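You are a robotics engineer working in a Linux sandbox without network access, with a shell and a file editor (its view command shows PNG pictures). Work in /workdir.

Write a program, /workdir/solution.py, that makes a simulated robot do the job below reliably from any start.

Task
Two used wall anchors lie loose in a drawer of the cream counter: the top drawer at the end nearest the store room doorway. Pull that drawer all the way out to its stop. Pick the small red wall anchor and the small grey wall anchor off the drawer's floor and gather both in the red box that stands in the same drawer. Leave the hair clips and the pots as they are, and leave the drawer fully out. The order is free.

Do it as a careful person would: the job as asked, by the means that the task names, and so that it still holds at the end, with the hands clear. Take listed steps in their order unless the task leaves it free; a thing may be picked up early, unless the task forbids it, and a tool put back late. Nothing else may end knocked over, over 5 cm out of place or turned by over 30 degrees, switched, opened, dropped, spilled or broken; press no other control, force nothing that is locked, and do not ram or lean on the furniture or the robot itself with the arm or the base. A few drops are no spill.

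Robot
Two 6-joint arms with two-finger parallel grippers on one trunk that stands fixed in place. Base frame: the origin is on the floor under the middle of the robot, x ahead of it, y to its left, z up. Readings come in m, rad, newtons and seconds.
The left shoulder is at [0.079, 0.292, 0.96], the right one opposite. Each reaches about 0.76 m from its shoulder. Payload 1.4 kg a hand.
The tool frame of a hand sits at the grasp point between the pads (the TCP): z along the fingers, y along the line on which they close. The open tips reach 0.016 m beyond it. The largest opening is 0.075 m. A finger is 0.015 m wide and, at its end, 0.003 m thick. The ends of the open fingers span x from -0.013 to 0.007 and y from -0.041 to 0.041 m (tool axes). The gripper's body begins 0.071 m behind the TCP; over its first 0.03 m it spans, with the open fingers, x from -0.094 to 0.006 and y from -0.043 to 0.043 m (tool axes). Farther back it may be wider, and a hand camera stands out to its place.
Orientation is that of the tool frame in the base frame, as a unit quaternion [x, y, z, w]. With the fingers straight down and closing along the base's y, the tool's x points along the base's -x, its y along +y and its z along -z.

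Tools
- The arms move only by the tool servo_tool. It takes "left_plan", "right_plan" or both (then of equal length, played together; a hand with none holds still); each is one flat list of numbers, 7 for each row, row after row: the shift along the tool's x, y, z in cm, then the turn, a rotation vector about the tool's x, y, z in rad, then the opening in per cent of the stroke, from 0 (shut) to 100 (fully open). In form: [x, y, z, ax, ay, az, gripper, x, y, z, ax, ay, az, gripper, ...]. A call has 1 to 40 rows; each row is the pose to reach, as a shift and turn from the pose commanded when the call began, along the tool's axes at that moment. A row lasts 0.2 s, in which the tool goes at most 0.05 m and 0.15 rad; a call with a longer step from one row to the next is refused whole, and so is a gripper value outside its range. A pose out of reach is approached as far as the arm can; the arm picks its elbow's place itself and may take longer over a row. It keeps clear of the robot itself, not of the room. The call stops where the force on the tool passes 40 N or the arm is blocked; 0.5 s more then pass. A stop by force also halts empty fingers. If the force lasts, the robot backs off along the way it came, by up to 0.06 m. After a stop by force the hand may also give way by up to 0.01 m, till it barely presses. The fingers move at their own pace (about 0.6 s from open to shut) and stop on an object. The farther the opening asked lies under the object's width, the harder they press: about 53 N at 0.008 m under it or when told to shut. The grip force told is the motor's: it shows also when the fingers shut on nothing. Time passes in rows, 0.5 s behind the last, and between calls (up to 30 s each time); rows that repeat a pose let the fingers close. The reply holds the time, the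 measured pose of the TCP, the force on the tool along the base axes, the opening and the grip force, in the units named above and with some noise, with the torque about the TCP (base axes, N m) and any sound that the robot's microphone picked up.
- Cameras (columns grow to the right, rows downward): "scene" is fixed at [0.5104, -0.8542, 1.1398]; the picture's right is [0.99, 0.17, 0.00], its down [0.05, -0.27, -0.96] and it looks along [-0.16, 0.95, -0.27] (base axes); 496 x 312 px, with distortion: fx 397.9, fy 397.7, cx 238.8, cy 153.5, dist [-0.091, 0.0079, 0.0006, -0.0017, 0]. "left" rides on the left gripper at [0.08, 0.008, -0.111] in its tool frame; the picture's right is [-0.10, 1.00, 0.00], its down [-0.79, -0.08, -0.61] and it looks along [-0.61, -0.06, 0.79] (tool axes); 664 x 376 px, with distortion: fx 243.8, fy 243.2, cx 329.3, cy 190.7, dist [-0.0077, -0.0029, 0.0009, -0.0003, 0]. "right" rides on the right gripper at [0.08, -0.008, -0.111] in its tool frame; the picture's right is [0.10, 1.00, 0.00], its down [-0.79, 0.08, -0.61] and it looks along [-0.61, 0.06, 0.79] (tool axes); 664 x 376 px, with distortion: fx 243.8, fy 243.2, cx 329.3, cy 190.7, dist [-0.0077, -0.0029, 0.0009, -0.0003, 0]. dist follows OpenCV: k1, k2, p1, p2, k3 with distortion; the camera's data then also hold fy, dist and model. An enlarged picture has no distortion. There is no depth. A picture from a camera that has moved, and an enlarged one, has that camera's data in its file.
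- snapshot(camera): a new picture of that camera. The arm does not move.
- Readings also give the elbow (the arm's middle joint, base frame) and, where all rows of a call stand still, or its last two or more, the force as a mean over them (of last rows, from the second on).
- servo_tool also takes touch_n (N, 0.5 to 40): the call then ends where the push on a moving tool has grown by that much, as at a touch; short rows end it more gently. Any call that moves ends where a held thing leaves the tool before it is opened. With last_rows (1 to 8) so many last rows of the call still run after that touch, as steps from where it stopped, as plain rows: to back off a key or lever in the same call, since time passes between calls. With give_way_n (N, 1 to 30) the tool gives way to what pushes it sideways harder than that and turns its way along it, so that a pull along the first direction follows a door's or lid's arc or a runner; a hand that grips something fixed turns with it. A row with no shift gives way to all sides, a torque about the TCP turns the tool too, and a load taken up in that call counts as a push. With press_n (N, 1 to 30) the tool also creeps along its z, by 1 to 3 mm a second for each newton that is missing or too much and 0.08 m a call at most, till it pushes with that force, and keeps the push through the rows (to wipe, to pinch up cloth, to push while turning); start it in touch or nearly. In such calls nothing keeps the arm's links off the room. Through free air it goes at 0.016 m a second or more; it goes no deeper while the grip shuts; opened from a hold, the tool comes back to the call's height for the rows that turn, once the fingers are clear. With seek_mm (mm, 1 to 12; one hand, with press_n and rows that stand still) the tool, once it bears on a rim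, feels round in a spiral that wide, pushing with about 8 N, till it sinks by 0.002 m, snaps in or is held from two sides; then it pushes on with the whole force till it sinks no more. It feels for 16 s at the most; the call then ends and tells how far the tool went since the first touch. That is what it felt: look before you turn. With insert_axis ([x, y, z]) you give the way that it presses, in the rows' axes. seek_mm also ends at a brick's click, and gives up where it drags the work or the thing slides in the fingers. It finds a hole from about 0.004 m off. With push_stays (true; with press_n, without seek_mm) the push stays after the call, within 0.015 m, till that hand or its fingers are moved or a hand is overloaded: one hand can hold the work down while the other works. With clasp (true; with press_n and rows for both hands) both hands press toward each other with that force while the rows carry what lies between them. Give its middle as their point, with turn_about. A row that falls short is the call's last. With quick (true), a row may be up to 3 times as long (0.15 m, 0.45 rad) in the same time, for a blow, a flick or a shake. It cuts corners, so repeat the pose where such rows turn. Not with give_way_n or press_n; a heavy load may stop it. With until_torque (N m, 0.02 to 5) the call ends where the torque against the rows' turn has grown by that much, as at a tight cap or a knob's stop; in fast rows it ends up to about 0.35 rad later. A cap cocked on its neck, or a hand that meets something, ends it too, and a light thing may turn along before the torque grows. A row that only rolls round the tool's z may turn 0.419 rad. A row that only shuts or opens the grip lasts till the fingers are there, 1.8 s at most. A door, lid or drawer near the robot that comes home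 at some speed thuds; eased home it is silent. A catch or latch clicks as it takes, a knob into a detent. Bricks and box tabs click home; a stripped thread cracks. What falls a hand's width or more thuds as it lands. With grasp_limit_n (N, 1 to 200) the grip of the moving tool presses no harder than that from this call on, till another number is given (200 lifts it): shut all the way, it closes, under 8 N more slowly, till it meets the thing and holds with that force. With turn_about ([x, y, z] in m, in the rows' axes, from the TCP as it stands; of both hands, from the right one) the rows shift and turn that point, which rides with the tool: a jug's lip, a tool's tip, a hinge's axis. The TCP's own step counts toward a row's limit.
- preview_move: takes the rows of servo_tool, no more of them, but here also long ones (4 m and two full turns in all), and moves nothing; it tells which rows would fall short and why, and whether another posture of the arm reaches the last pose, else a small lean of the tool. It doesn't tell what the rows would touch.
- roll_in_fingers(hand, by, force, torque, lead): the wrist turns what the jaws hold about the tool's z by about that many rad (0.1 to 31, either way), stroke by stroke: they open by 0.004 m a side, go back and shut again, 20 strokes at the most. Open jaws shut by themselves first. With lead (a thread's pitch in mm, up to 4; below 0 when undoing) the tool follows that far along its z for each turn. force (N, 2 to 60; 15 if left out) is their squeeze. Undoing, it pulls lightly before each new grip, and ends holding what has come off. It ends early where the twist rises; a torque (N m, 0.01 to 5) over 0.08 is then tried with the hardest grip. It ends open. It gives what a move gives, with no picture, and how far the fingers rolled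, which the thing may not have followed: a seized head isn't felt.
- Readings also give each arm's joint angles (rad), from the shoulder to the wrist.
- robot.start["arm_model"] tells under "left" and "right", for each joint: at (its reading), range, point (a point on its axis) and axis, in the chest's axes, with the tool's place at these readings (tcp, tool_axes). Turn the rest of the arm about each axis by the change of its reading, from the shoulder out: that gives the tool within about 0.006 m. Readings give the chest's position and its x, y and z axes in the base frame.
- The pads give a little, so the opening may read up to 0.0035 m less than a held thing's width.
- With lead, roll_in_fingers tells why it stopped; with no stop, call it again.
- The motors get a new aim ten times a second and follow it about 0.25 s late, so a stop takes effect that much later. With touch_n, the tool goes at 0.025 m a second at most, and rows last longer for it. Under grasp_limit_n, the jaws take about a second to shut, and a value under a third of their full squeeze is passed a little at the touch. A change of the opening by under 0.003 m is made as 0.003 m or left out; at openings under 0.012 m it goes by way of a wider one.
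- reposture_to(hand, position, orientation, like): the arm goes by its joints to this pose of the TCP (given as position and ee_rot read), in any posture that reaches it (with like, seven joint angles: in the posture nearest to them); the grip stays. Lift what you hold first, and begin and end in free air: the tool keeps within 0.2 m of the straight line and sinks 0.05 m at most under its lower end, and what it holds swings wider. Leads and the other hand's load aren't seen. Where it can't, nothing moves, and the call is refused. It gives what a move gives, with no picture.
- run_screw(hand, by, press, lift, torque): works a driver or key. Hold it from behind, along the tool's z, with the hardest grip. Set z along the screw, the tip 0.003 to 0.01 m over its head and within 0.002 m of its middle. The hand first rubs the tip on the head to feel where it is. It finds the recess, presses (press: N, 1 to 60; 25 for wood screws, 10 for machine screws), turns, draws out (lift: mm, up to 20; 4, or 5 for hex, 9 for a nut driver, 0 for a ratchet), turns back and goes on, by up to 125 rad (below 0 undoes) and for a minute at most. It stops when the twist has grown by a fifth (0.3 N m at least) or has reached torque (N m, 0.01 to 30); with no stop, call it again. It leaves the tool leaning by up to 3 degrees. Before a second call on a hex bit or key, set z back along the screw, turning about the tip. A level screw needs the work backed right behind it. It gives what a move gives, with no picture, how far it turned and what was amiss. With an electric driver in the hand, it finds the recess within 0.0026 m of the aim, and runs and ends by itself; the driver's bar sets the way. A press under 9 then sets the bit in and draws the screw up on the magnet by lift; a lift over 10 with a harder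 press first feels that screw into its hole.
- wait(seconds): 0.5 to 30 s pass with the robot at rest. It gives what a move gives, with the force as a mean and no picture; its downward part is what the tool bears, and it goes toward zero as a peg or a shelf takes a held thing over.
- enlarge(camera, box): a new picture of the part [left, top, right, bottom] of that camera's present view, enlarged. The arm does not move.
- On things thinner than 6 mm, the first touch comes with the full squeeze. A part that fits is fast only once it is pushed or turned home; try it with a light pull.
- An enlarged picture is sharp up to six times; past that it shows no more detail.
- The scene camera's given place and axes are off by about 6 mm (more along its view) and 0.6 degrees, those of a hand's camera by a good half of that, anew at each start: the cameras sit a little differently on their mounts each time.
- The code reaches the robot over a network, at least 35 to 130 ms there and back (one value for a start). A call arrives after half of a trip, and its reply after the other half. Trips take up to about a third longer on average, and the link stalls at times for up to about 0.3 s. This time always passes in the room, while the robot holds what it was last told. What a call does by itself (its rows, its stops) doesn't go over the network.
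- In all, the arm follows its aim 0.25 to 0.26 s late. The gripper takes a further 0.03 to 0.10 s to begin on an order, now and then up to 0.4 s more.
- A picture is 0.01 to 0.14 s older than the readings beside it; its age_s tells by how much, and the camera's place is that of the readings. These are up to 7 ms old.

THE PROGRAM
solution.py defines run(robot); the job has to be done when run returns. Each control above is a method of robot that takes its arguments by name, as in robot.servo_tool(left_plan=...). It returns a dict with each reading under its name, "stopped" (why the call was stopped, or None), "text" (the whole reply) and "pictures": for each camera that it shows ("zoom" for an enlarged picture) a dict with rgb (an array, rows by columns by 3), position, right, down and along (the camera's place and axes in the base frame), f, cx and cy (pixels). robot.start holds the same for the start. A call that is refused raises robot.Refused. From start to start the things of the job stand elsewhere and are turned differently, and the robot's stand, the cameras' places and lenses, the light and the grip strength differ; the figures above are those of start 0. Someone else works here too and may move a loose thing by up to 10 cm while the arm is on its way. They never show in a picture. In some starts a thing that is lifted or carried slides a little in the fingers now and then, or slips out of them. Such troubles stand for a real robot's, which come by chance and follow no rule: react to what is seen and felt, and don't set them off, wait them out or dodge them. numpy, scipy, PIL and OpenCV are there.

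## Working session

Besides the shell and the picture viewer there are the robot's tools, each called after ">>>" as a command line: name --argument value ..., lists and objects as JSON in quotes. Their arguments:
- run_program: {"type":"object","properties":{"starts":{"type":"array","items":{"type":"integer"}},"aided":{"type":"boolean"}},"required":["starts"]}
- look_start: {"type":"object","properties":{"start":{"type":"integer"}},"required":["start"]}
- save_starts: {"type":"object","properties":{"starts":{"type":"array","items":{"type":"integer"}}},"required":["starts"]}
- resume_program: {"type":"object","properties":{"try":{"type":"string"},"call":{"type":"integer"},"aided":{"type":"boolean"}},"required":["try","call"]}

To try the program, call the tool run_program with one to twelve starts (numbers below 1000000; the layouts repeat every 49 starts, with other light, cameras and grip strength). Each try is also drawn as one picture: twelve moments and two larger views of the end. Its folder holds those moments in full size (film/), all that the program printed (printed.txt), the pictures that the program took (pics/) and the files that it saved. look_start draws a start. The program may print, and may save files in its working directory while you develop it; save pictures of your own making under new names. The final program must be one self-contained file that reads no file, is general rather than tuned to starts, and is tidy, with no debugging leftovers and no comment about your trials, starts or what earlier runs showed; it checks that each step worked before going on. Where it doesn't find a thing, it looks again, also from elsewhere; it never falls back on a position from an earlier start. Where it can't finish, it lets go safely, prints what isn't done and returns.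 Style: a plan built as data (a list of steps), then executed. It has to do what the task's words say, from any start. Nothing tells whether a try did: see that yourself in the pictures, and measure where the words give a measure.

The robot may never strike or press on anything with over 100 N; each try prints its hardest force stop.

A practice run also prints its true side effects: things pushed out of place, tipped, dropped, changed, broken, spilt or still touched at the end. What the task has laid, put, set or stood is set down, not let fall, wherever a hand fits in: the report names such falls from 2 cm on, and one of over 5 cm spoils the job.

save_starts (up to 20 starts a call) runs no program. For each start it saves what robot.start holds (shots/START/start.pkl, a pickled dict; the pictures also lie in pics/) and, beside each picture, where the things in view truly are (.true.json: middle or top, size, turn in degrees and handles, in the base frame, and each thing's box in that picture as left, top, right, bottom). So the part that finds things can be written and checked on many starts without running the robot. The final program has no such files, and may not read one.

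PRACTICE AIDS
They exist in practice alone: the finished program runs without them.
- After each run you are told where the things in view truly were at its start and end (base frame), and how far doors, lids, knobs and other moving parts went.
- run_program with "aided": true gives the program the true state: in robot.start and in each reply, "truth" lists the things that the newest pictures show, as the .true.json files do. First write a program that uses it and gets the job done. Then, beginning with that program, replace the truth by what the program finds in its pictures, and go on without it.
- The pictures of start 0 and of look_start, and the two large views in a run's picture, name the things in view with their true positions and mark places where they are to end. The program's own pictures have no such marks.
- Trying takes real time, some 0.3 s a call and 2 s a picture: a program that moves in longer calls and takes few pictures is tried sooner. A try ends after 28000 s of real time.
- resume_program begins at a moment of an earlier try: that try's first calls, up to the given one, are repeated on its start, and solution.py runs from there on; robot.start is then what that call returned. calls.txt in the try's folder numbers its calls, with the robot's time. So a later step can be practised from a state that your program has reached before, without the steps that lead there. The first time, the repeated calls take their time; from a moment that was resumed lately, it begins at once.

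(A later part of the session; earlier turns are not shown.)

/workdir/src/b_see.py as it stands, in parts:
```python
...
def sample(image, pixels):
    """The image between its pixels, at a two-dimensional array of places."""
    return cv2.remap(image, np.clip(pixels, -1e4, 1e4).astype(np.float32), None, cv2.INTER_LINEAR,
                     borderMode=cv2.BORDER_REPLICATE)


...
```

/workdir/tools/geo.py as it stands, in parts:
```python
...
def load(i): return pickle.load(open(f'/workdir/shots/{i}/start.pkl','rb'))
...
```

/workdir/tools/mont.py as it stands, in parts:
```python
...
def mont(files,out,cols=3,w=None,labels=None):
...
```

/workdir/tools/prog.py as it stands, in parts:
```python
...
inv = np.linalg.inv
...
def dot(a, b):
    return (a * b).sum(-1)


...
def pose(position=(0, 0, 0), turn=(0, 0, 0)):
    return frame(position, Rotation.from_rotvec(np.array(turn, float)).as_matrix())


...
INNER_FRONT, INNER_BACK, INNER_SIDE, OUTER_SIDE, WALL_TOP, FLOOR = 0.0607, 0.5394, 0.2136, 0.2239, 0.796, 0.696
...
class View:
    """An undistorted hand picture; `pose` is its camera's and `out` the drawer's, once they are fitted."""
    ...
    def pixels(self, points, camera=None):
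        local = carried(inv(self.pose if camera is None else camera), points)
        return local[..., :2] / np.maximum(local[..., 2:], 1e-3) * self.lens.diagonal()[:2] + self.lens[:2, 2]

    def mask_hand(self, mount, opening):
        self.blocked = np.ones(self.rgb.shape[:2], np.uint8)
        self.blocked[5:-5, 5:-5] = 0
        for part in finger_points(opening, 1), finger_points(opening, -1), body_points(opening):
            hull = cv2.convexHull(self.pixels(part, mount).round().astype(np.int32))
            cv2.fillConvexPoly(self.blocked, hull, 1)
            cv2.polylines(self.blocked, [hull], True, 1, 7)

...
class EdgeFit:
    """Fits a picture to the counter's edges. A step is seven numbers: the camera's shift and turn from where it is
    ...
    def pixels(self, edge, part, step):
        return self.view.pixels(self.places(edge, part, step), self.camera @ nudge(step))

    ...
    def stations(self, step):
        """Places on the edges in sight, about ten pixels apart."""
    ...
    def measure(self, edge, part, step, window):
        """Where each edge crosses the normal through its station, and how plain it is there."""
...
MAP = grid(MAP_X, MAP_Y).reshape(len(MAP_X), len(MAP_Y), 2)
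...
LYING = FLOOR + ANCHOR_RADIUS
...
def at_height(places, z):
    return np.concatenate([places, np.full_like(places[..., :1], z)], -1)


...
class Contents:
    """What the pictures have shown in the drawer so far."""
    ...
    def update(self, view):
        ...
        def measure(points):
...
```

```bash
cd /workdir && ls runs runs/008_start15 | head -60 && cut -c1-260 runs/008_start15/printed.txt
```

```text
runs:
002_start1
005_start0
006_start15
006_start2
006_start20
006_start4
007_start24
008_start15
008_start2

runs/008_start15:
call000.pkl
call001.pkl
call002.pkl
call003.pkl
call004.pkl
call005.pkl
call006.pkl
call007.pkl
call008.pkl
call009.pkl
call010.pkl
call011.pkl
call012.pkl
call013.pkl
call014.pkl
call015.pkl
call016.pkl
call017.pkl
call018.pkl
call019.pkl
call020.pkl
call021.pkl
call022.pkl
call023.pkl
call024.pkl
call025.pkl
call026.pkl
call027.pkl
call028.pkl
call029.pkl
call030.pkl
call031.pkl
call032.pkl
call033.pkl
call034.pkl
call035.pkl
call036.pkl
call037.pkl
call038.pkl
call039.pkl
call040.pkl
call041.pkl
call042.pkl
call043.pkl
call044.pkl
call045.pkl
call046.pkl
call047.pkl
#2 LOOK l True 135/136 chi1 step [  6.  -29.8 -29.2] [ 2.6  0.3 -0.7] out 0.0 []  pots [] TRUE out 0.0  6.0s
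#3 LOOK r True 148/159 chi2 step [  8.2 -22.4 -10.2] [-4.2 -2.2  3.7] out 0.0 []  pots [] TRUE out 0.0  1.3s
#4 t11 r travel<park<pull_handle legs1 at [-462.3 -416.5 1029.6] lag [ 0.8 -1.9 -0.4] 0.6d F [-0.3 -1.  -0.6] w 75.0  
#5 t15 l travel<pull_handle legs1 at [-82.6   2.4 829.8] lag [-0.7  2.4  1.5] 0.4d F [-3.1  3.5  1.1] w 38.0  
#6 LOOK l True 149/193 chi2 step [ 2.7 -0.2  2.7] [ 0.5 -0.6  0.4] out -0.1 []  pots [] TRUE out 0.0  1.6s
#7 t18 l settle<pull_handle legs1 at [-24.3  -0.8 794.7] lag [ 0.3 -0.8  6.5] 0.8d F [-10.9   8.7   3.1] w 38.0  
#8 t20 l settle<pull_handle legs1 at [-24.9   0.1 785.8] lag [-0.  -0.7  4.2] 0.2d F [ 3.  -4.6 -1.4] w 38.0  
#9 t21 l settle<pull_handle legs1 at [ -0.1  -1.  777.7] lag [-0.1 -1.   6.7] 1.0d F [-6.2  5.   1.7] w 38.0  
#10 t22 l settle<pull_handle legs1 at [  0.2  -0.2 770.5] lag [ 0.2 -1.2  6.2] 0.7d F [-7.   4.6  2. ] w 38.0  
#11 t24 l grip<pull_handle legs1 at [  1.9  -1.1 772.5] lag [ 1.8 -2.1  8.2] 1.2d F [-8.3  4.9  3.2] w 9.8  
#12 t29 l pull_handle legs1 at [-314.    -3.8  769.4] lag [16.  -3.8 -1.6] 3.3d F [ 3.8 -4.4  0.3] w 9.7  
#13 t30 l pull_handle legs1 at [  2.1  -3.1 769.7] lag [2.1 0.7 0.3] 0.5d F [ 0.1 -1.   0.9] w 9.7  
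#14 t32 l grip<pull_handle legs1 at [  2.5  -2.7 769.7] lag [2.5 1.1 0.3] 0.5d F [-0.6  0.9 -0.6] w 37.7  
#15 t33 l back_off<pull_handle legs1 at [-12.2  -3.  802.5] lag [ 1.3 -0.6 -3.8] 0.4d F [ 2.9 -3.8 -1.3] w 37.7  
#16 LOOK l False 76/139 chi8 step [ 0.  -5.   1.6] [-0.   0.5 -0.4] out 314.0 []  pots [] TRUE out 313.0 w(327 -190 700 y105) 1.3s
#17 t40 l travel<draw_to_stop legs3 at [ 86.1  60.9 899.9] lag [ 0.3  0.9 -0.1] 0.5d F [ 3.  -2.6  1.2] w 0.0  
#18 LOOK l True 327/337 chi0 step [-1.2  0.3  1.1] [-0.1  0.2 -0.1] out 313.1 ['box', 'grey', 'red'] box(135 -127 y21) red(150 -5 y88 W) grey(330 -196 y107 W) pots [] TRUE out 313.0 w(277 -128 700 y112) s(136 -126 719 y20) w(327 -190 700 y105) 2.9s
#19 t44 l settle<draw_to_stop legs1 at [ 86.   60.8 899. ] lag [ 0.2  0.8 -1. ] 0.4d F [ 3.2 -1.7  1.6] w 0.0  
#20 t46 l settle<draw_to_stop legs1 at [ 87.5  60.  826.3] lag [1.7 0.  5.3] 0.8d F [-0.7  0.1  3.2] w 0.0  
#21 t48 l draw_to_stop legs1 at [ 15.8  62.1 818.2] lag [14.8  2.1 -2.8] 2.8d F [ 6.4 -1.1 -0.8] w 0.0  
#22 t50 l draw_to_stop legs1 at [  2.1  62.  818.1] lag [16.2  2.  -2.9] 2.9d F [ 5.7 -0.2 -0.6] w 0.0  
#23 t51 l draw_to_stop legs1 at [-13.7  62.  818.5] lag [15.4  2.  -2.5] 3.0d F [ 8.2 -4.  -1.3] w 0.0  
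#24 t52 l draw_to_stop legs1 at [-19.8  61.5 818.3] lag [24.3  1.5 -2.7] 4.4d F [ 8.1 -1.1 -2. ] w 0.0  
#25 t53 l draw_to_stop legs1 at [-18.8  61.  819.1] lag [40.2  1.  -1.9] 7.8d F [12.2  0.9 -1.4] w 0.0  
#26 t56 l back_off<draw_to_stop legs2 at [ 86.  63. 893.] lag [-2.1  2.  -6.1] 0.9d F [-0.5  0.2 -2.3] w 0.0  
#27 LOOK l True 316/329 chi0 step [-0.7  0.4 -0.4] [ 0.1  0.  -0. ] out 389.9 ['box', 'grey', 'red'] box(134 -127 y20) red(149 -9 y86 W) grey(330 -196 y107 W) pots [] TRUE out 390.0 w(277 -128 700 y112) s(136 -126 719 y20) w(327 -190 700 y105) 2.7s
#28 t65 l travel<survey<find_things legs1 at [170.6   1.1 924.3] lag [0.6 1.1 4.3] 0.6d F [-5.5  5.6 -2.2] w 0.0  
#29 LOOK l True 258/278 chi3 step [0.2 1.6 0.4] [ 0.2  0.1 -0.2] out 390.1 ['grey', 'red'] box(134 -127 y20) red(277 -130 y113 W) grey(329 -194 y105 W) pots [ 403.6 -113.1  404.5   -6.7] TRUE out 390.0 w(277 -128 700 y112) s(136 -126 719 y20) w(327 -190 700 y1
  GRASP right yaw,lean,roll [0. 5. 0.] off 0.0 open 0.028 cost 0.43 z 712.5 1.2s
#30 t72 l travel<park<pick<gather legs1 at [ -44.9  422.6 1031. ] lag [2.3 2.1 1. ] 0.6d F [2.8 1.  1.9] w 0.0  
#31 t78 r travel<pick<gather legs1 at [ 279.2 -131.2  845. ] lag [ 1.4 -0.7  2.4] 0.6d F [9.2 4.  1.4] w 28.1  
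#32 LOOK r False 127/233 chi18 step [-10.1  -7.2  -5.2] [0.3 0.1 0.4] out 390.1 [] box(134 -127 y20) red(277 -130 y113 W) grey(329 -194 y105 W) pots [ 403.6 -113.1  404.5   -6.7] TRUE out 390.0 w(277 -128 700 y112) s(136 -126 719 y20) w(327 -190 700 y105) 2.2s
  GRASP right yaw,lean,roll [0. 5. 0.] off 0.0 open 0.028 cost 0.15 z 712.5 1.5s
#33 t83 r travel<pick<gather legs1 at [ 272.4 -132.7  770. ] lag [-5.5 -2.2 -0.6] 1.2d F [-10.2  -4.8   1.1] w 28.1  
#34 LOOK r True 101/128 chi4 step [ 5.6 -4.6  3.5] [0.3 0.5 0.6] out 390.0 ['box', 'grey', 'red'] box(137 -128 y20) red(280 -129 y112 ?) grey(412 8 y144 W) pots [ 415.4 -110.6] TRUE out 390.0 w(277 -128 700 y112) s(136 -126 719 y20) w(327 -190 700 y105) 2.4s
  GRASP right yaw,lean,roll [0. 5. 0.] off 0.0 open 0.028 cost 0.06 z 712.5 1.3s
#35 t88 r settle<pick<gather legs1 at [ 282.5 -130.5  775.2] lag [ 1.7 -0.1  4.7] 0.7d F [-5.6 -2.9  0. ] w 28.1  
#36 t90 r settle<pick<gather legs1 at [ 283.6 -130.1  734.3] lag [2.7 0.3 6.8] 0.7d F [-1.2 -1.9  0.7] w 28.1  
#37 t91 r settle<pick<gather legs1 at [ 281.8 -130.6  728. ] lag [3.7 0.1 7.2] 0.9d F [0.7 0.2 1.7] w 28.1  
#38 LOOK r True 86/106 chi1 step [-0.  -0.  -0.2] [ 0.1 -0.2 -0. ] out 390.1 ['box', 'red'] box(137 -128 y18) red(280 -130 y112 W) pots [ 415.3 -111.5] TRUE out 390.0 w(277 -128 700 y112) s(136 -126 719 y20) w(327 -190 700 y105) 2.4s
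#39 t95 r touch_down<pick<gather legs1 at [ 280.1 -131.   713.2] lag [ 3.   0.2 10.8] 0.6d F [0.1 0.1 3. ] w 28.2  
#40 t96 r pick<gather legs1 at [ 277.2 -132.5  712.7] lag [ 0.  -1.2 10.3] 0.4d F [-4.2 -2.1  3.3] w 7.4  
#41 t99 r pick<gather legs1 at [ 276.8 -133.9  764.2] lag [ -4.   -2.7 -10.3] 1.2d F [ 1.6  0.8 -1.3] w 7.4  
  RELEASE [-11.   0.] [96. 20.  0.] z 720.9 5.2s
#42 t107 r travel<place<gather legs1 at [ 128.4 -137.2  780.2] lag [ 0.7 -1.5 -2.7] 0.6d F [ 3.3  0.5 -1. ] w 7.4  
#43 LOOK r True 163/218 chi4 step [ 3.3  1.5 -3.7] [ 0.2 -0.1 -0.3] out 390.1 ['box', 'grey'] box(136 -128 y20) grey(150 -1 y86 ?) pots [ 415.3 -111.5] TRUE out 389.6 w(125 -134 770 y103) s(136 -126 719 y20) w(327 -190 700 y105) 2.2s
  RELEASE [-11.   0.] [96. 20.  0.] z 720.9 2.0s
#44 t112 r settle<place<gather legs1 at [ 127.7 -137.7  779.7] lag [ 1.1 -2.1  4.8] 0.5d F [-1.5  0.   1.5] w 7.4  
#45 t113 r settle<place<gather legs1 at [ 128.5 -134.   775. ] lag [ 3.  -0.5  4.9] 0.8d F [ 0.1 -0.9  0.8] w 7.4  
#46 t115 r settle<place<gather legs1 at [ 128.9 -135.3  736.8] lag [2.3 0.3 3.9] 0.5d F [-0.3  0.8  1.4] w 7.4  
#47 t117 r touch_down<place<gather legs1 at [ 127.6 -135.4  721.6] lag [3.3 0.5 4.6] 0.7d F [-0.4  0.   2. ] w 7.4  
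#48 t118 r grip<place<gather legs1 at [ 126.8 -135.1  721. ] lag [2.5 0.7 4.1] 0.5d F [-0.7 -0.5  2.5] w 18.4  
#49 t119 r back_off<place<gather legs1 at [ 123.7 -136.9  787.3] lag [-3.2 -1.7 -5.8] 1.0d F [ 0.2  0.3 -1.3] w 18.4  
#50 LOOK r True 148/208 chi1 step [ 0.3  0.3 -0.3] [ 0.1 -0.1 -0.1] out 390.1 ['box', 'grey'] box(136 -128 y20) grey(150 -3 y86 ?) pots [ 415.3 -111.5] TRUE out 389.6 w(126 -129 703 y104) s(136 -126 719 y20) w(327 -190 700 y105) 2.1s
  GRASP right yaw,lean,roll [ 0. 10.  0.] off 0.0 open 0.028 cost 0.20 z 713.0 1.1s
#51 t125 r travel<pick<gather legs1 at [148.4  -4.4 846.8] lag [-1.6  0.5  3.9] 0.7d F [-5.1 -4.3 -0.8] w 28.4  
#52 LOOK r True 157/187 chi10 step [ 6.9 -0.6  2.9] [ 0.1 -0.2 -0.2] out 390.0 ['red'] box(136 -128 y20) red(120 -1 y86 W) pots [ 406.5  -13.4  415.3 -111.5] TRUE out 389.6 w(126 -129 703 y104) s(136 -126 719 y20) w(327 -190 700 y105) 2.2s
#53 t130 r travel<survey<search<pick<gather legs1 at [ 101.7 -116.9  916.6] lag [ 1.7  3.1 -3.4] 0.9d F [4.  3.4 1.1] w 0.0  
#54 LOOK r True 220/251 chi4 step [ 0.2  0.1 -0.2] [-0.2  0.6 -0.1] out 390.0 ['box', 'grey'] box(135 -129 y21) grey(329 -192 y104 W) pots [ 404.3 -113.3] TRUE out 389.6 w(126 -129 703 y104) s(136 -126 719 y20) w(327 -190 700 y105) 2.6s
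  GRASP right yaw,lean,roll [  0. -10.  -8.] off 0.0 open 0.028 cost 0.80 z 714.6 1.1s
#55 t137 r travel<pick<gather legs1 at [ 322.7 -189.2  841.7] lag [-3.7  1.5 -2.9] 0.8d F [8.7 4.1 0.5] w 28.0  
#56 LOOK r False 112/192 chi9 step [-3.5 -2.7  2.6] [ 0.1  0.2 -0.6] out 390.0 [] box(135 -129 y21) grey(329 -192 y104 W) pots [ 404.3 -113.3] TRUE out 389.6 w(126 -129 703 y104) s(136 -126 719 y20) w(327 -190 700 y105) 1.8s
  GRASP right yaw,lean,roll [  0. -10.  -8.] off 0.0 open 0.028 cost 0.73 z 714.6 1.0s
#57 t142 r travel<pick<gather legs2 at [ 318.5 -191.1  767. ] lag [-7.9 -0.4 -5.6] 1.6d F [-7.5 -3.5 -0.2] w 28.0  
#58 LOOK r True 120/157 chi3 step [ 3.1 -2.5  0.6] [-0.1  0.6  0.5] out 390.0 ['box'] box(136 -128 y17) grey(329 -192 y104 W) pots [] TRUE out 389.6 w(126 -129 703 y104) s(136 -126 719 y20) w(327 -190 700 y105) 2.6s
  GRASP right yaw,lean,roll [  0. -10.  -8.] off 0.0 open 0.028 cost 0.60 z 714.6 1.0s
#59 t149 r travel<pick<gather legs3 at [ 327.  -186.9  778.6] lag [0.7 3.8 5.9] 0.5d F [0.  0.1 0. ] w 28.0  
#60 LOOK r True 119/178 chi5 step [2.3 2.1 1.5] [-0.1 -0.  -0.1] out 390.2 ['box'] box(133 -129 y18) grey(329 -192 y104 W) pots [] TRUE out 389.6 w(126 -129 703 y104) s(136 -126 719 y20) w(327 -190 700 y105) 2.1s
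  GRASP right yaw,lean,roll [  0. -10.  -8.] off 0.0 open 0.028 cost 0.60 z 714.6 1.0s
#61 t154 r travel<pick<gather legs3 at [ 326.7 -186.   780.5] lag [0.3 4.7 7.9] 0.5d F [-5.6 -1.9  1.6] w 28.0  
#62 LOOK r True 117/178 chi2 step [1.5 0.9 0.1] [ 0.1 -0.1 -0.1] out 390.3 ['box'] box(134 -130 y19) grey(329 -192 y104 W) pots [] TRUE out 389.6 w(126 -129 703 y104) s(136 -126 719 y20) w(327 -190 700 y105) 2.1s
  GRASP right yaw,lean,roll [  0. -10.  -8.] off 0.0 open 0.028 cost 0.59 z 714.6 1.1s
#63 t160 r travel<pick<gather legs3 at [ 328.4 -186.1  784.3] lag [ 2.   4.6 11.7] 1.3d F [-2.9 -1.4  1.7] w 28.0  
#64 LOOK r True 124/181 chi2 step [ 1.1  1.1 -0.6] [ 0.1 -0.2 -0.1] out 390.3 ['box'] box(133 -129 y19) grey(329 -192 y104 W) pots [] TRUE out 389.6 w(126 -129 703 y104) s(136 -126 719 y20) w(327 -190 700 y105) 2.1s
  GRASP right yaw,lean,roll [  0. -10.  -8.] off 0.0 open 0.028 cost 0.59 z 714.6 1.1s
#65 t166 r travel<pick<gather legs3 at [ 327.5 -186.7  783.3] lag [ 1.1  4.  10.6] 1.1d F [-4.  -1.   1.9] w 28.0  
#66 LOOK r True 122/180 chi2 step [ 1.   0.4 -0.3] [ 0.1 -0.2 -0.1] out 390.4 ['box'] box(134 -130 y19) grey(329 -192 y104 W) pots [] TRUE out 389.6 w(126 -129 703 y104) s(136 -126 719 y20) w(327 -190 700 y105) 2.2s
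  GRASP right yaw,lean,roll [  0. -10.  -8.] off 0.0 open 0.028 cost 0.59 z 714.6 1.1s
#67 t172 r travel<pick<gather legs3 at [ 327.3 -186.9  781.8] lag [1.  3.8 9.1] 1.2d F [-2.2 -0.6  2. ] w 28.0  
#68 LOOK r True 126/180 chi1 step [ 1.   0.6 -0.6] [ 0.1 -0.1 -0. ] out 390.4 ['box'] box(133 -129 y19) grey(329 -192 y104 W) pots [] TRUE out 389.6 w(126 -129 703 y104) s(136 -126 719 y20) w(327 -190 700 y105) 2.0s
  GRASP right yaw,lean,roll [  0. -10.  -8.] off 0.0 open 0.028 cost 0.59 z 714.6 1.0s
#69 t177 r travel<pick<gather legs3 at [ 325.6 -187.3  780.1] lag [-0.8  3.4  7.5] 0.6d F [-0.3 -0.5  2.3] w 28.0  
#70 LOOK r True 118/177 chi1 step [ 1.1  0.2 -0.3] [ 0.1 -0.   0. ] out 390.4 ['box'] box(134 -129 y18) grey(329 -192 y104 W) pots [] TRUE out 389.6 w(126 -129 703 y104) s(136 -126 719 y20) w(327 -190 700 y105) 2.1s
  GRASP right yaw,lean,roll [  0. -10.  -8.] off 0.0 open 0.028 cost 0.59 z 714.6 1.0s
#71 t183 r travel<pick<gather legs3 at [ 326.6 -187.8  781.5] lag [0.2 2.9 8.9] 0.7d F [-6.4 -2.8  0.7] w 28.0  
#72 LOOK r True 126/178 chi1 step [ 0.8  0.6 -0.6] [ 0. -0. -0.] out 390.4 ['box'] box(133 -129 y19) grey(329 -192 y104 W) pots [] TRUE out 389.6 w(126 -129 703 y104) s(136 -126 719 y20) w(327 -190 700 y105) 2.1s
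not done: put the grey anchor in the box - the grey anchor could not be lined up
```

```bash
cd /workdir && cat tools/t8.py tools/mont.py; cat tools/t10.py; ls tools; python3 -c "
import json
d=json.load(open('shots/0/pics/000_left.true.json')) if False else None
" ; ls shots/0 shots/0/pics
```

```text
import sys;sys.path.insert(0,'tools')
from prog import *
import pickle,glob,time
from mont import mont
np.set_printoptions(precision=1,suppress=True,linewidth=200)
def draw(v,k=1.5):
    im=cv2.resize(v.rgb[:,:,::-1],None,fx=k,fy=k,interpolation=cv2.INTER_CUBIC)
    m=cv2.resize(v.blocked,im.shape[1::-1]);im[cv2.morphologyEx(m,cv2.MORPH_GRADIENT,np.ones((2,2)))>0]=(255,255,0)
    f=v.fitter;e,p=f.stations(v.fit.step)
    for u in f.pixels(e,p,v.fit.step): cv2.circle(im,tuple(np.round(((u+0.5)*k-0.5)*16).astype(int)),24,(255,0,255),-1,cv2.LINE_AA,4)
    return im
if __name__=='__main__':
  ims=[]
  for s in sys.argv[1:]:
    E=Estimate();given={};first=True
    for f in sorted(glob.glob(f'runs/006_start{s}/rep*.pkl')):
        tag,r,cmd=pickle.load(open(f,'rb'))
        if 'left_position' in r: last=r
        tt=[t for t in r['truth'] if 'far right top drawer' in t['name']]
        for h,p in r.get('pictures',{}).items():
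            if h not in SIDE: continue
            v=View(h,p);T=frame(last[h+'_position'],Rotation.from_quat(last[h+'_ee_rot']).as_matrix());w=last[h+'_grip_width']
            if tag=='start':
                given[h]=inv(T)@v.told;E.mount[h]=fit_mount(v,given[h],w);print(s,h,'mount',(E.mount[h]-given[h])[:3,3]*1000,tt[0]['handles'],tt[0]['axis']);continue
            if tt and tt[0]['now']>0.05 and abs(tt[0]['now']-E.out)>0.012: E.set_out(tt[0]['now']+0.008,0.008)
            v.mask_hand(E.mount[h],w);q=arm_joints(h,v.told@inv(given[h]))
            pre=E.tool(h,q);t=time.time()
            ok=E.take(v,q);first=False
            print(f[-10:],h,ok,v.fit.found,v.fit.expected,'chi %.1f'%v.fit.surprise,'inn',(v.pose@inv(E.mount[h])-pre)[:3,3]*1000,np.degrees(v.fit.step[3:6]),'x',E.state[:2]*1000,'%.1f'%np.degrees(E.state[2]),'out %.4f'%E.out,tt and tt[0]['now'],np.degrees(E.state[E.OFFSETS[h]]),'%.1fs'%(time.time()-t))
            ims.append(draw(v,1))
  mont(ims[-9:],'view/a.png',3,labels=['']*9)
import sys,cv2,numpy as np
def mont(files,out,cols=3,w=None,labels=None):
    ims=[cv2.imread(f) if isinstance(f,str) else f for f in files]
    if w is None: w=max(i.shape[1] for i in ims)
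    ims=[cv2.resize(i,(w,int(i.shape[0]*w/i.shape[1])),interpolation=cv2.INTER_CUBIC if w>i.shape[1] else cv2.INTER_AREA) for i in ims]
    h=max(i.shape[0] for i in ims)
    rows=(len(ims)+cols-1)//cols
    M=np.zeros((rows*h,cols*w,3),np.uint8)
    for k,i in enumerate(ims):
        i=i.copy()
        l=labels[k] if labels else (files[k][-32:] if isinstance(files[k],str) else '')
        cv2.putText(i,l,(3,14),0,0.45,(0,255,255),1)
        M[k//cols*h:k//cols*h+i.shape[0],k%cols*w:(k%cols+1)*w]=i
    cv2.imwrite(out,M)
if __name__=='__main__':
    mont(sys.argv[4:],sys.argv[1],int(sys.argv[2]),int(sys.argv[3]) or None)
import sys;sys.path.insert(0,'tools')
from t8 import *
ims=[]
for s in [15,2,4,20]:
    E=Estimate();given={};n=0
    fs=sorted(glob.glob(f'runs/006_start{s}/rep*.pkl'))
    for f in fs:
        tag,r,cmd=pickle.load(open(f,'rb'))
        if 'left_position' in r: last=r
        tt=[t for t in r['truth'] if 'far right top drawer' in t['name']]
        for h,p in r.get('pictures',{}).items():
            if h!='left': continue
            v=View(h,p);T=frame(last[h+'_position'],Rotation.from_quat(last[h+'_ee_rot']).as_matrix());w=last[h+'_grip_width']
            if tag=='start':
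                given[h]=inv(T)@v.told;E.mount[h]=fit_mount(v,given[h],w);continue
            if tt and tt[0]['now']>0.05 and abs(tt[0]['now']-E.out)>0.012: E.set_out(tt[0]['now']+0.003,0.008)
            if E.located and E.out<0.02: continue
            v.mask_hand(E.mount[h],w);q=arm_joints(h,v.told@inv(given[h]))
            E.take(v,q)
            if f==fs[-4] or f==fs[-2] and s!=20 and 0:
                X=grid(np.arange(0.06,0.54,0.001)-v.out,np.arange(-0.215,0.215,0.001),[0.7]).reshape(480,430,3)
                u=v.pixels(X);rgb=sample(v.rgb,u);t=sample(v.tones,u)
                ok=v.in_sight(u)&~hidden(v.pose[:3,3],X,furniture(v.out))
                med=np.median(t[ok],0);print(s,med*100)
                rgb[~ok]//=4
                a=np.clip((t[...,1]-med[1])*300+128,0,255).astype(np.uint8);b=np.clip((t[...,2]-med[2])*300+128,0,255).astype(np.uint8)
                ims+=[rgb[:,:,::-1].copy(),cv2.cvtColor(a*ok,8),cv2.cvtColor(b*ok,8)]
mont(ims,'view/a.png',6,w=330,labels=['']*30)
build.sh
dev.py
fit0.py
geo.py
lib0.py
mont.py
prog.py
t1.py
t10.py
t2.py
t3.py
t4.py
t5.py
t6.py
t7.py
t8.py
t9.py
shots/0:
pics
start.pkl

shots/0/pics:
000_left.json
000_left.png
000_left.true.json
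000_right.json
000_right.png
000_right.true.json
000_scene.json
000_scene.png
000_scene.true.json
```

```bash
cd /workdir && cat > tools/rp.py <<'EOF'
"""replay helpers: load looks of a run"""
import sys;sys.path.insert(0,'tools')
from prog import *
import pickle,glob,time,os
from mont import mont
np.set_printoptions(precision=1,suppress=True,linewidth=220)
def load(run,n):
    L=pickle.load(open(f'{run}/look{n:03d}.pkl','rb'));name,kw,rep=pickle.load(open(f'{run}/call{n:03d}.pkl','rb'))
    v=View(L['hand'],rep['pictures'][L['hand']]);v.mask_hand(L['mount'],L['w']);v.pose,v.out=L['pose'],L['out'];v.L=L;v.rep=rep;v.n=n
    return v
def looks(run): return sorted(int(f[-7:-4]) for f in glob.glob(run+'/look*.pkl'))
def overlay(v,k=1.5):
    im=cv2.resize(v.rgb[:,:,::-1],None,fx=k,fy=k,interpolation=cv2.INTER_CUBIC)
    m=cv2.resize(v.blocked,im.shape[1::-1]);im[cv2.morphologyEx(m,cv2.MORPH_GRADIENT,np.ones((2,2)))>0]=(255,255,0)
    f=EdgeFit(v,None,v.pose,v.out,np.eye(7));s=np.zeros(7);e,p=f.stations(s)
    if len(e):
        t,nr,pl=f.measure(e,p,s,3);at=f.pixels(e,p,s);ok=(pl>0)&(np.abs(dot(at-t,nr))<1)
        for u,o in zip(at,ok): cv2.circle(im,tuple(np.round(((u+0.5)*k-0.5)*16).astype(int)),20,(0,255,0) if o else (255,0,255),-1,cv2.LINE_AA,4)
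    return im
if __name__=='__main__':
    run=sys.argv[1];ns=[int(a) for a in sys.argv[2:]]
    mont([overlay(load(run,n)) for n in ns],'view/a.png',2,labels=[str(n) for n in ns])
EOF
python3 tools/rp.py runs/008_start15 16 32 34 56 62 43
```

```text
(no output)
```

View /workdir/view/a.png

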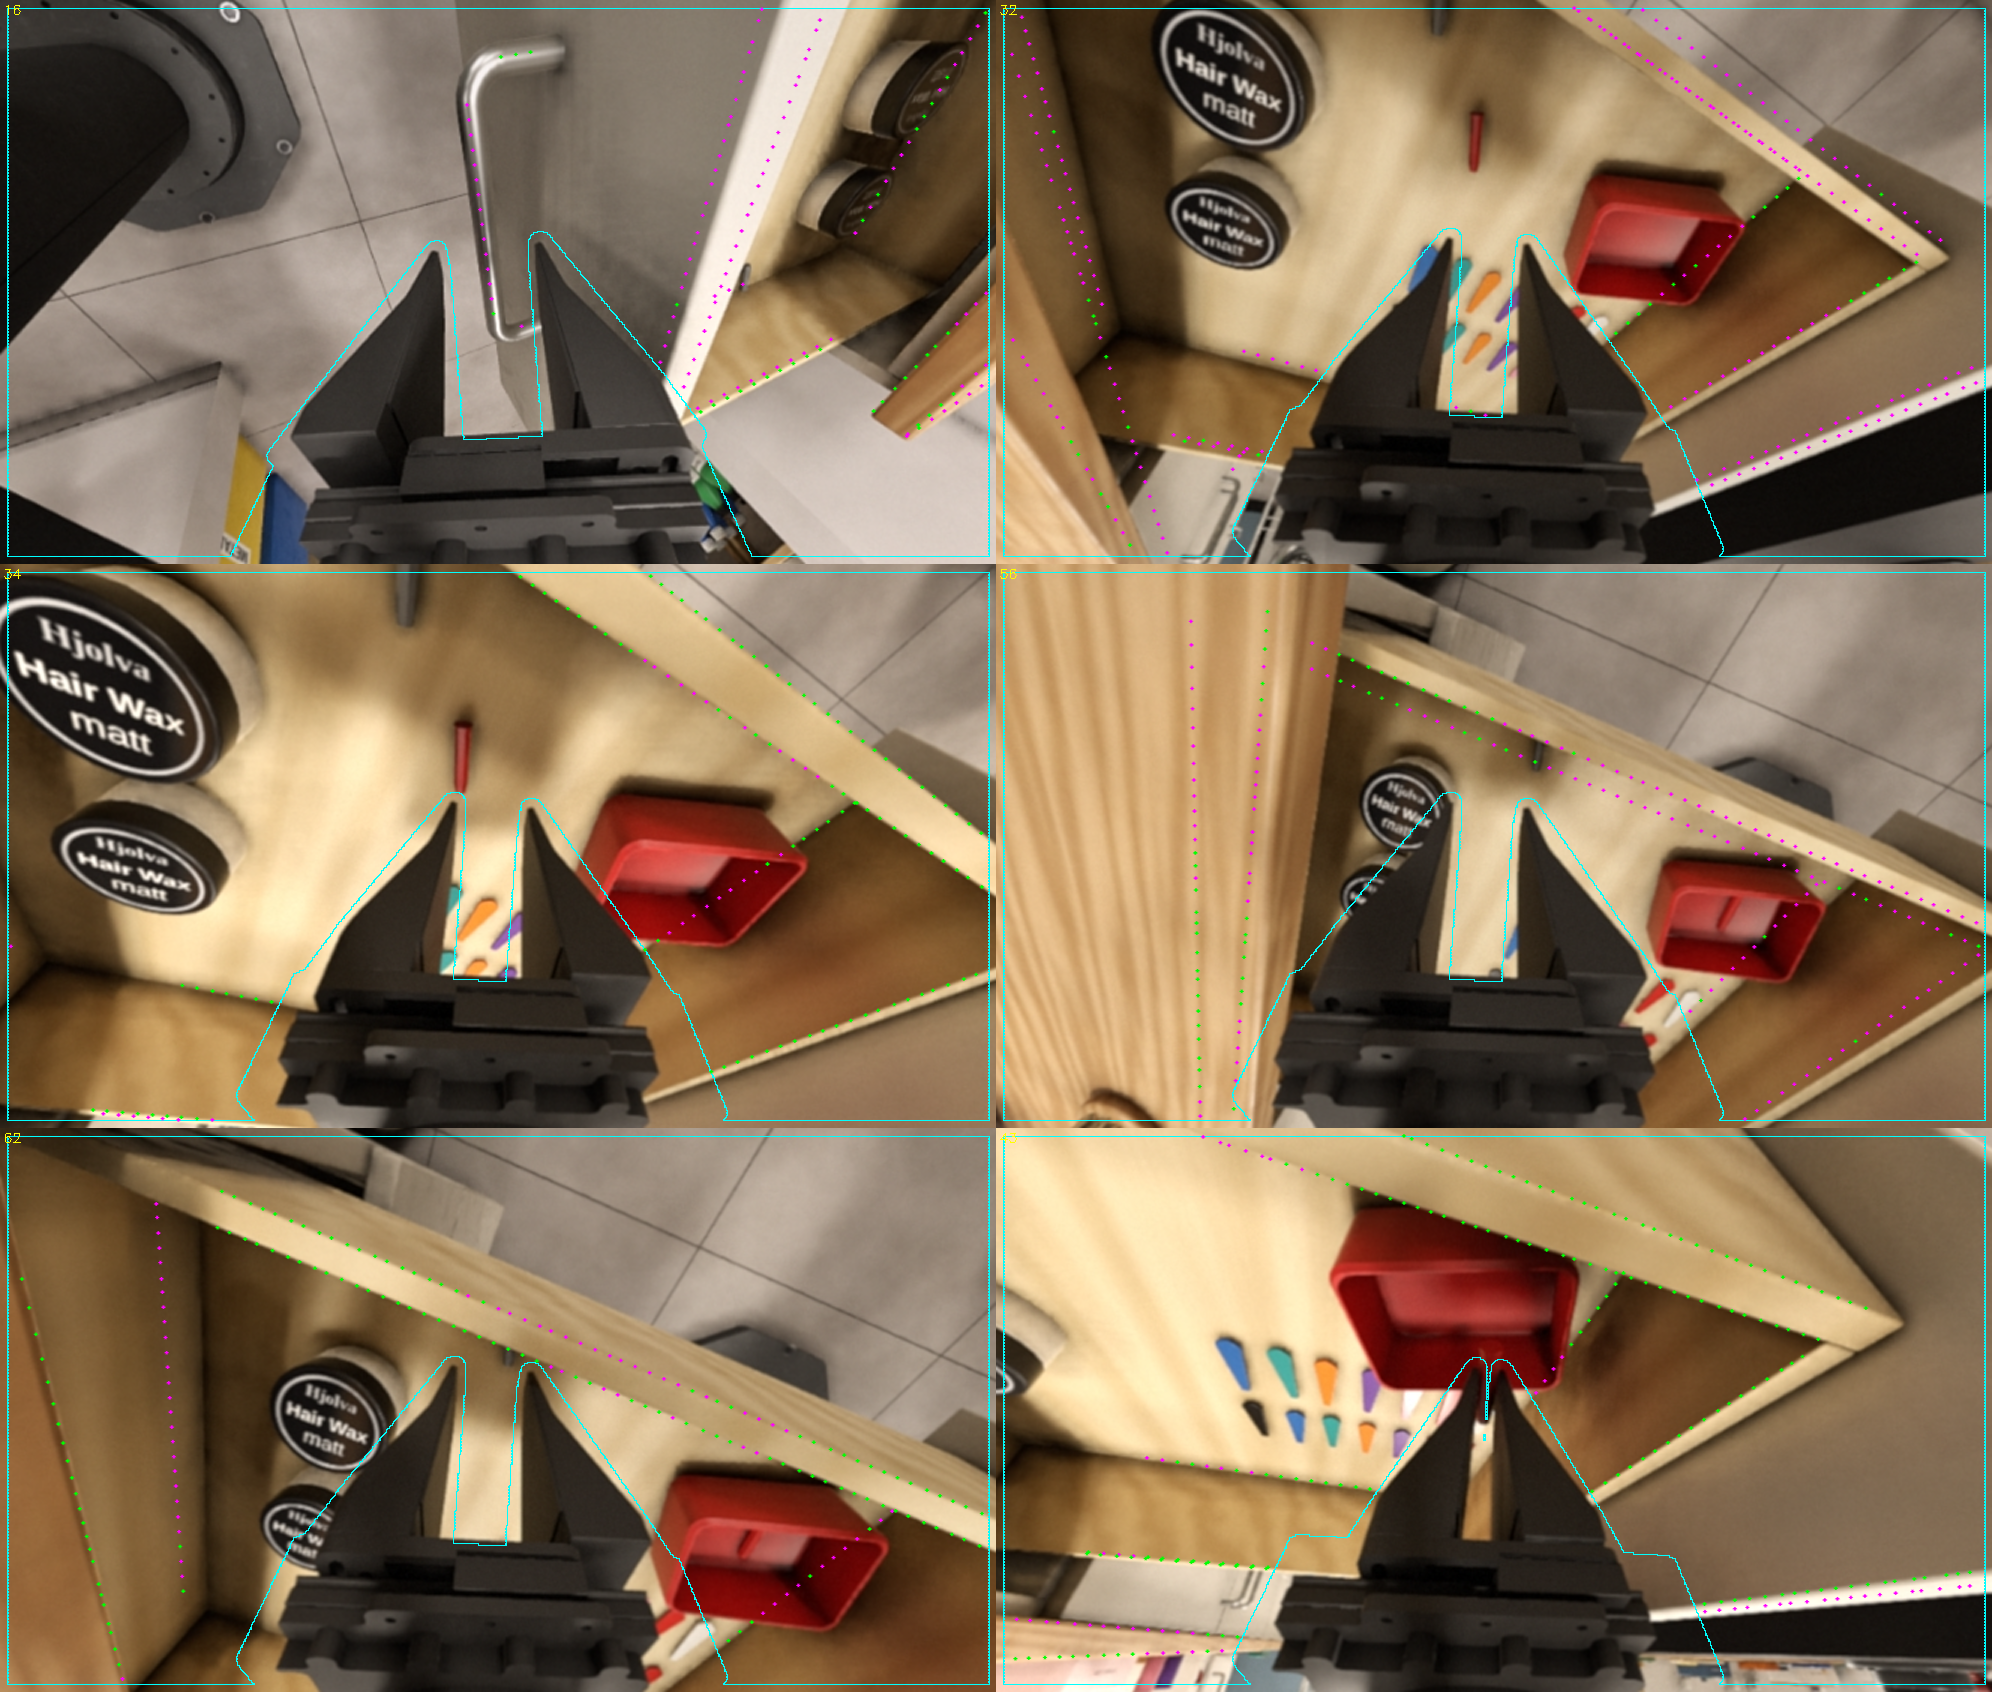

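```bash
cd /workdir && cat > tools/t11.py <<'EOF'
from rp import *
run=sys.argv[1];ns=[int(a) for a in sys.argv[2:]]
ims=[];C=Contents()
for n in ns:
    v=load(run,n);C.update(v);f=v.floor
    rgb=sample(v.rgb,v.pixels(at_height(MAP-[v.out,0],LYING)))[:,:,::-1].copy();rgb[~f.seen]//=3
    for c,ctr,L,W,A,wh,odd in f.debug:
        if L>0.02: print(n,c,ctr*1000,'L %.0f W %.1f A %d'%(L*1000,W*1000,A),wh,odd*100)
    ims.append(rgb)
mont(ims,'view/a.png',3,w=660,labels=[str(n) for n in ns])
v=load(run,62)
for u in [(205/1.5,(1400-1128)/1.5),(205/1.5,(1600-1128)/1.5)]:
    r=v.pose[:3,:3]@inv(v.lens)@np.r_[u,1];p=v.pose[:3,3];print((p+r*(FLOOR-p[2])/r[2]+[v.out,0,0])*1000)
print([t for t in v.rep['truth'] if 'wax' in t['name'] or 'pot' in t['name'] or 'anchor' in t['name']])
EOF
cd tools && cd .. && PYTHONPATH=tools python3 tools/t11.py runs/008_start15 18 27 29 34 43 52
```

```text
Traceback (most recent call last):
  File "/workdir/tools/t11.py", line 1, in <module>
    from rp import *
  File "/workdir/tools/rp.py", line 3, in <module>
    from prog import *
  File "/workdir/tools/prog.py", line 11, in <module>
    import cv2
ModuleNotFoundError: No module named 'cv2'
```

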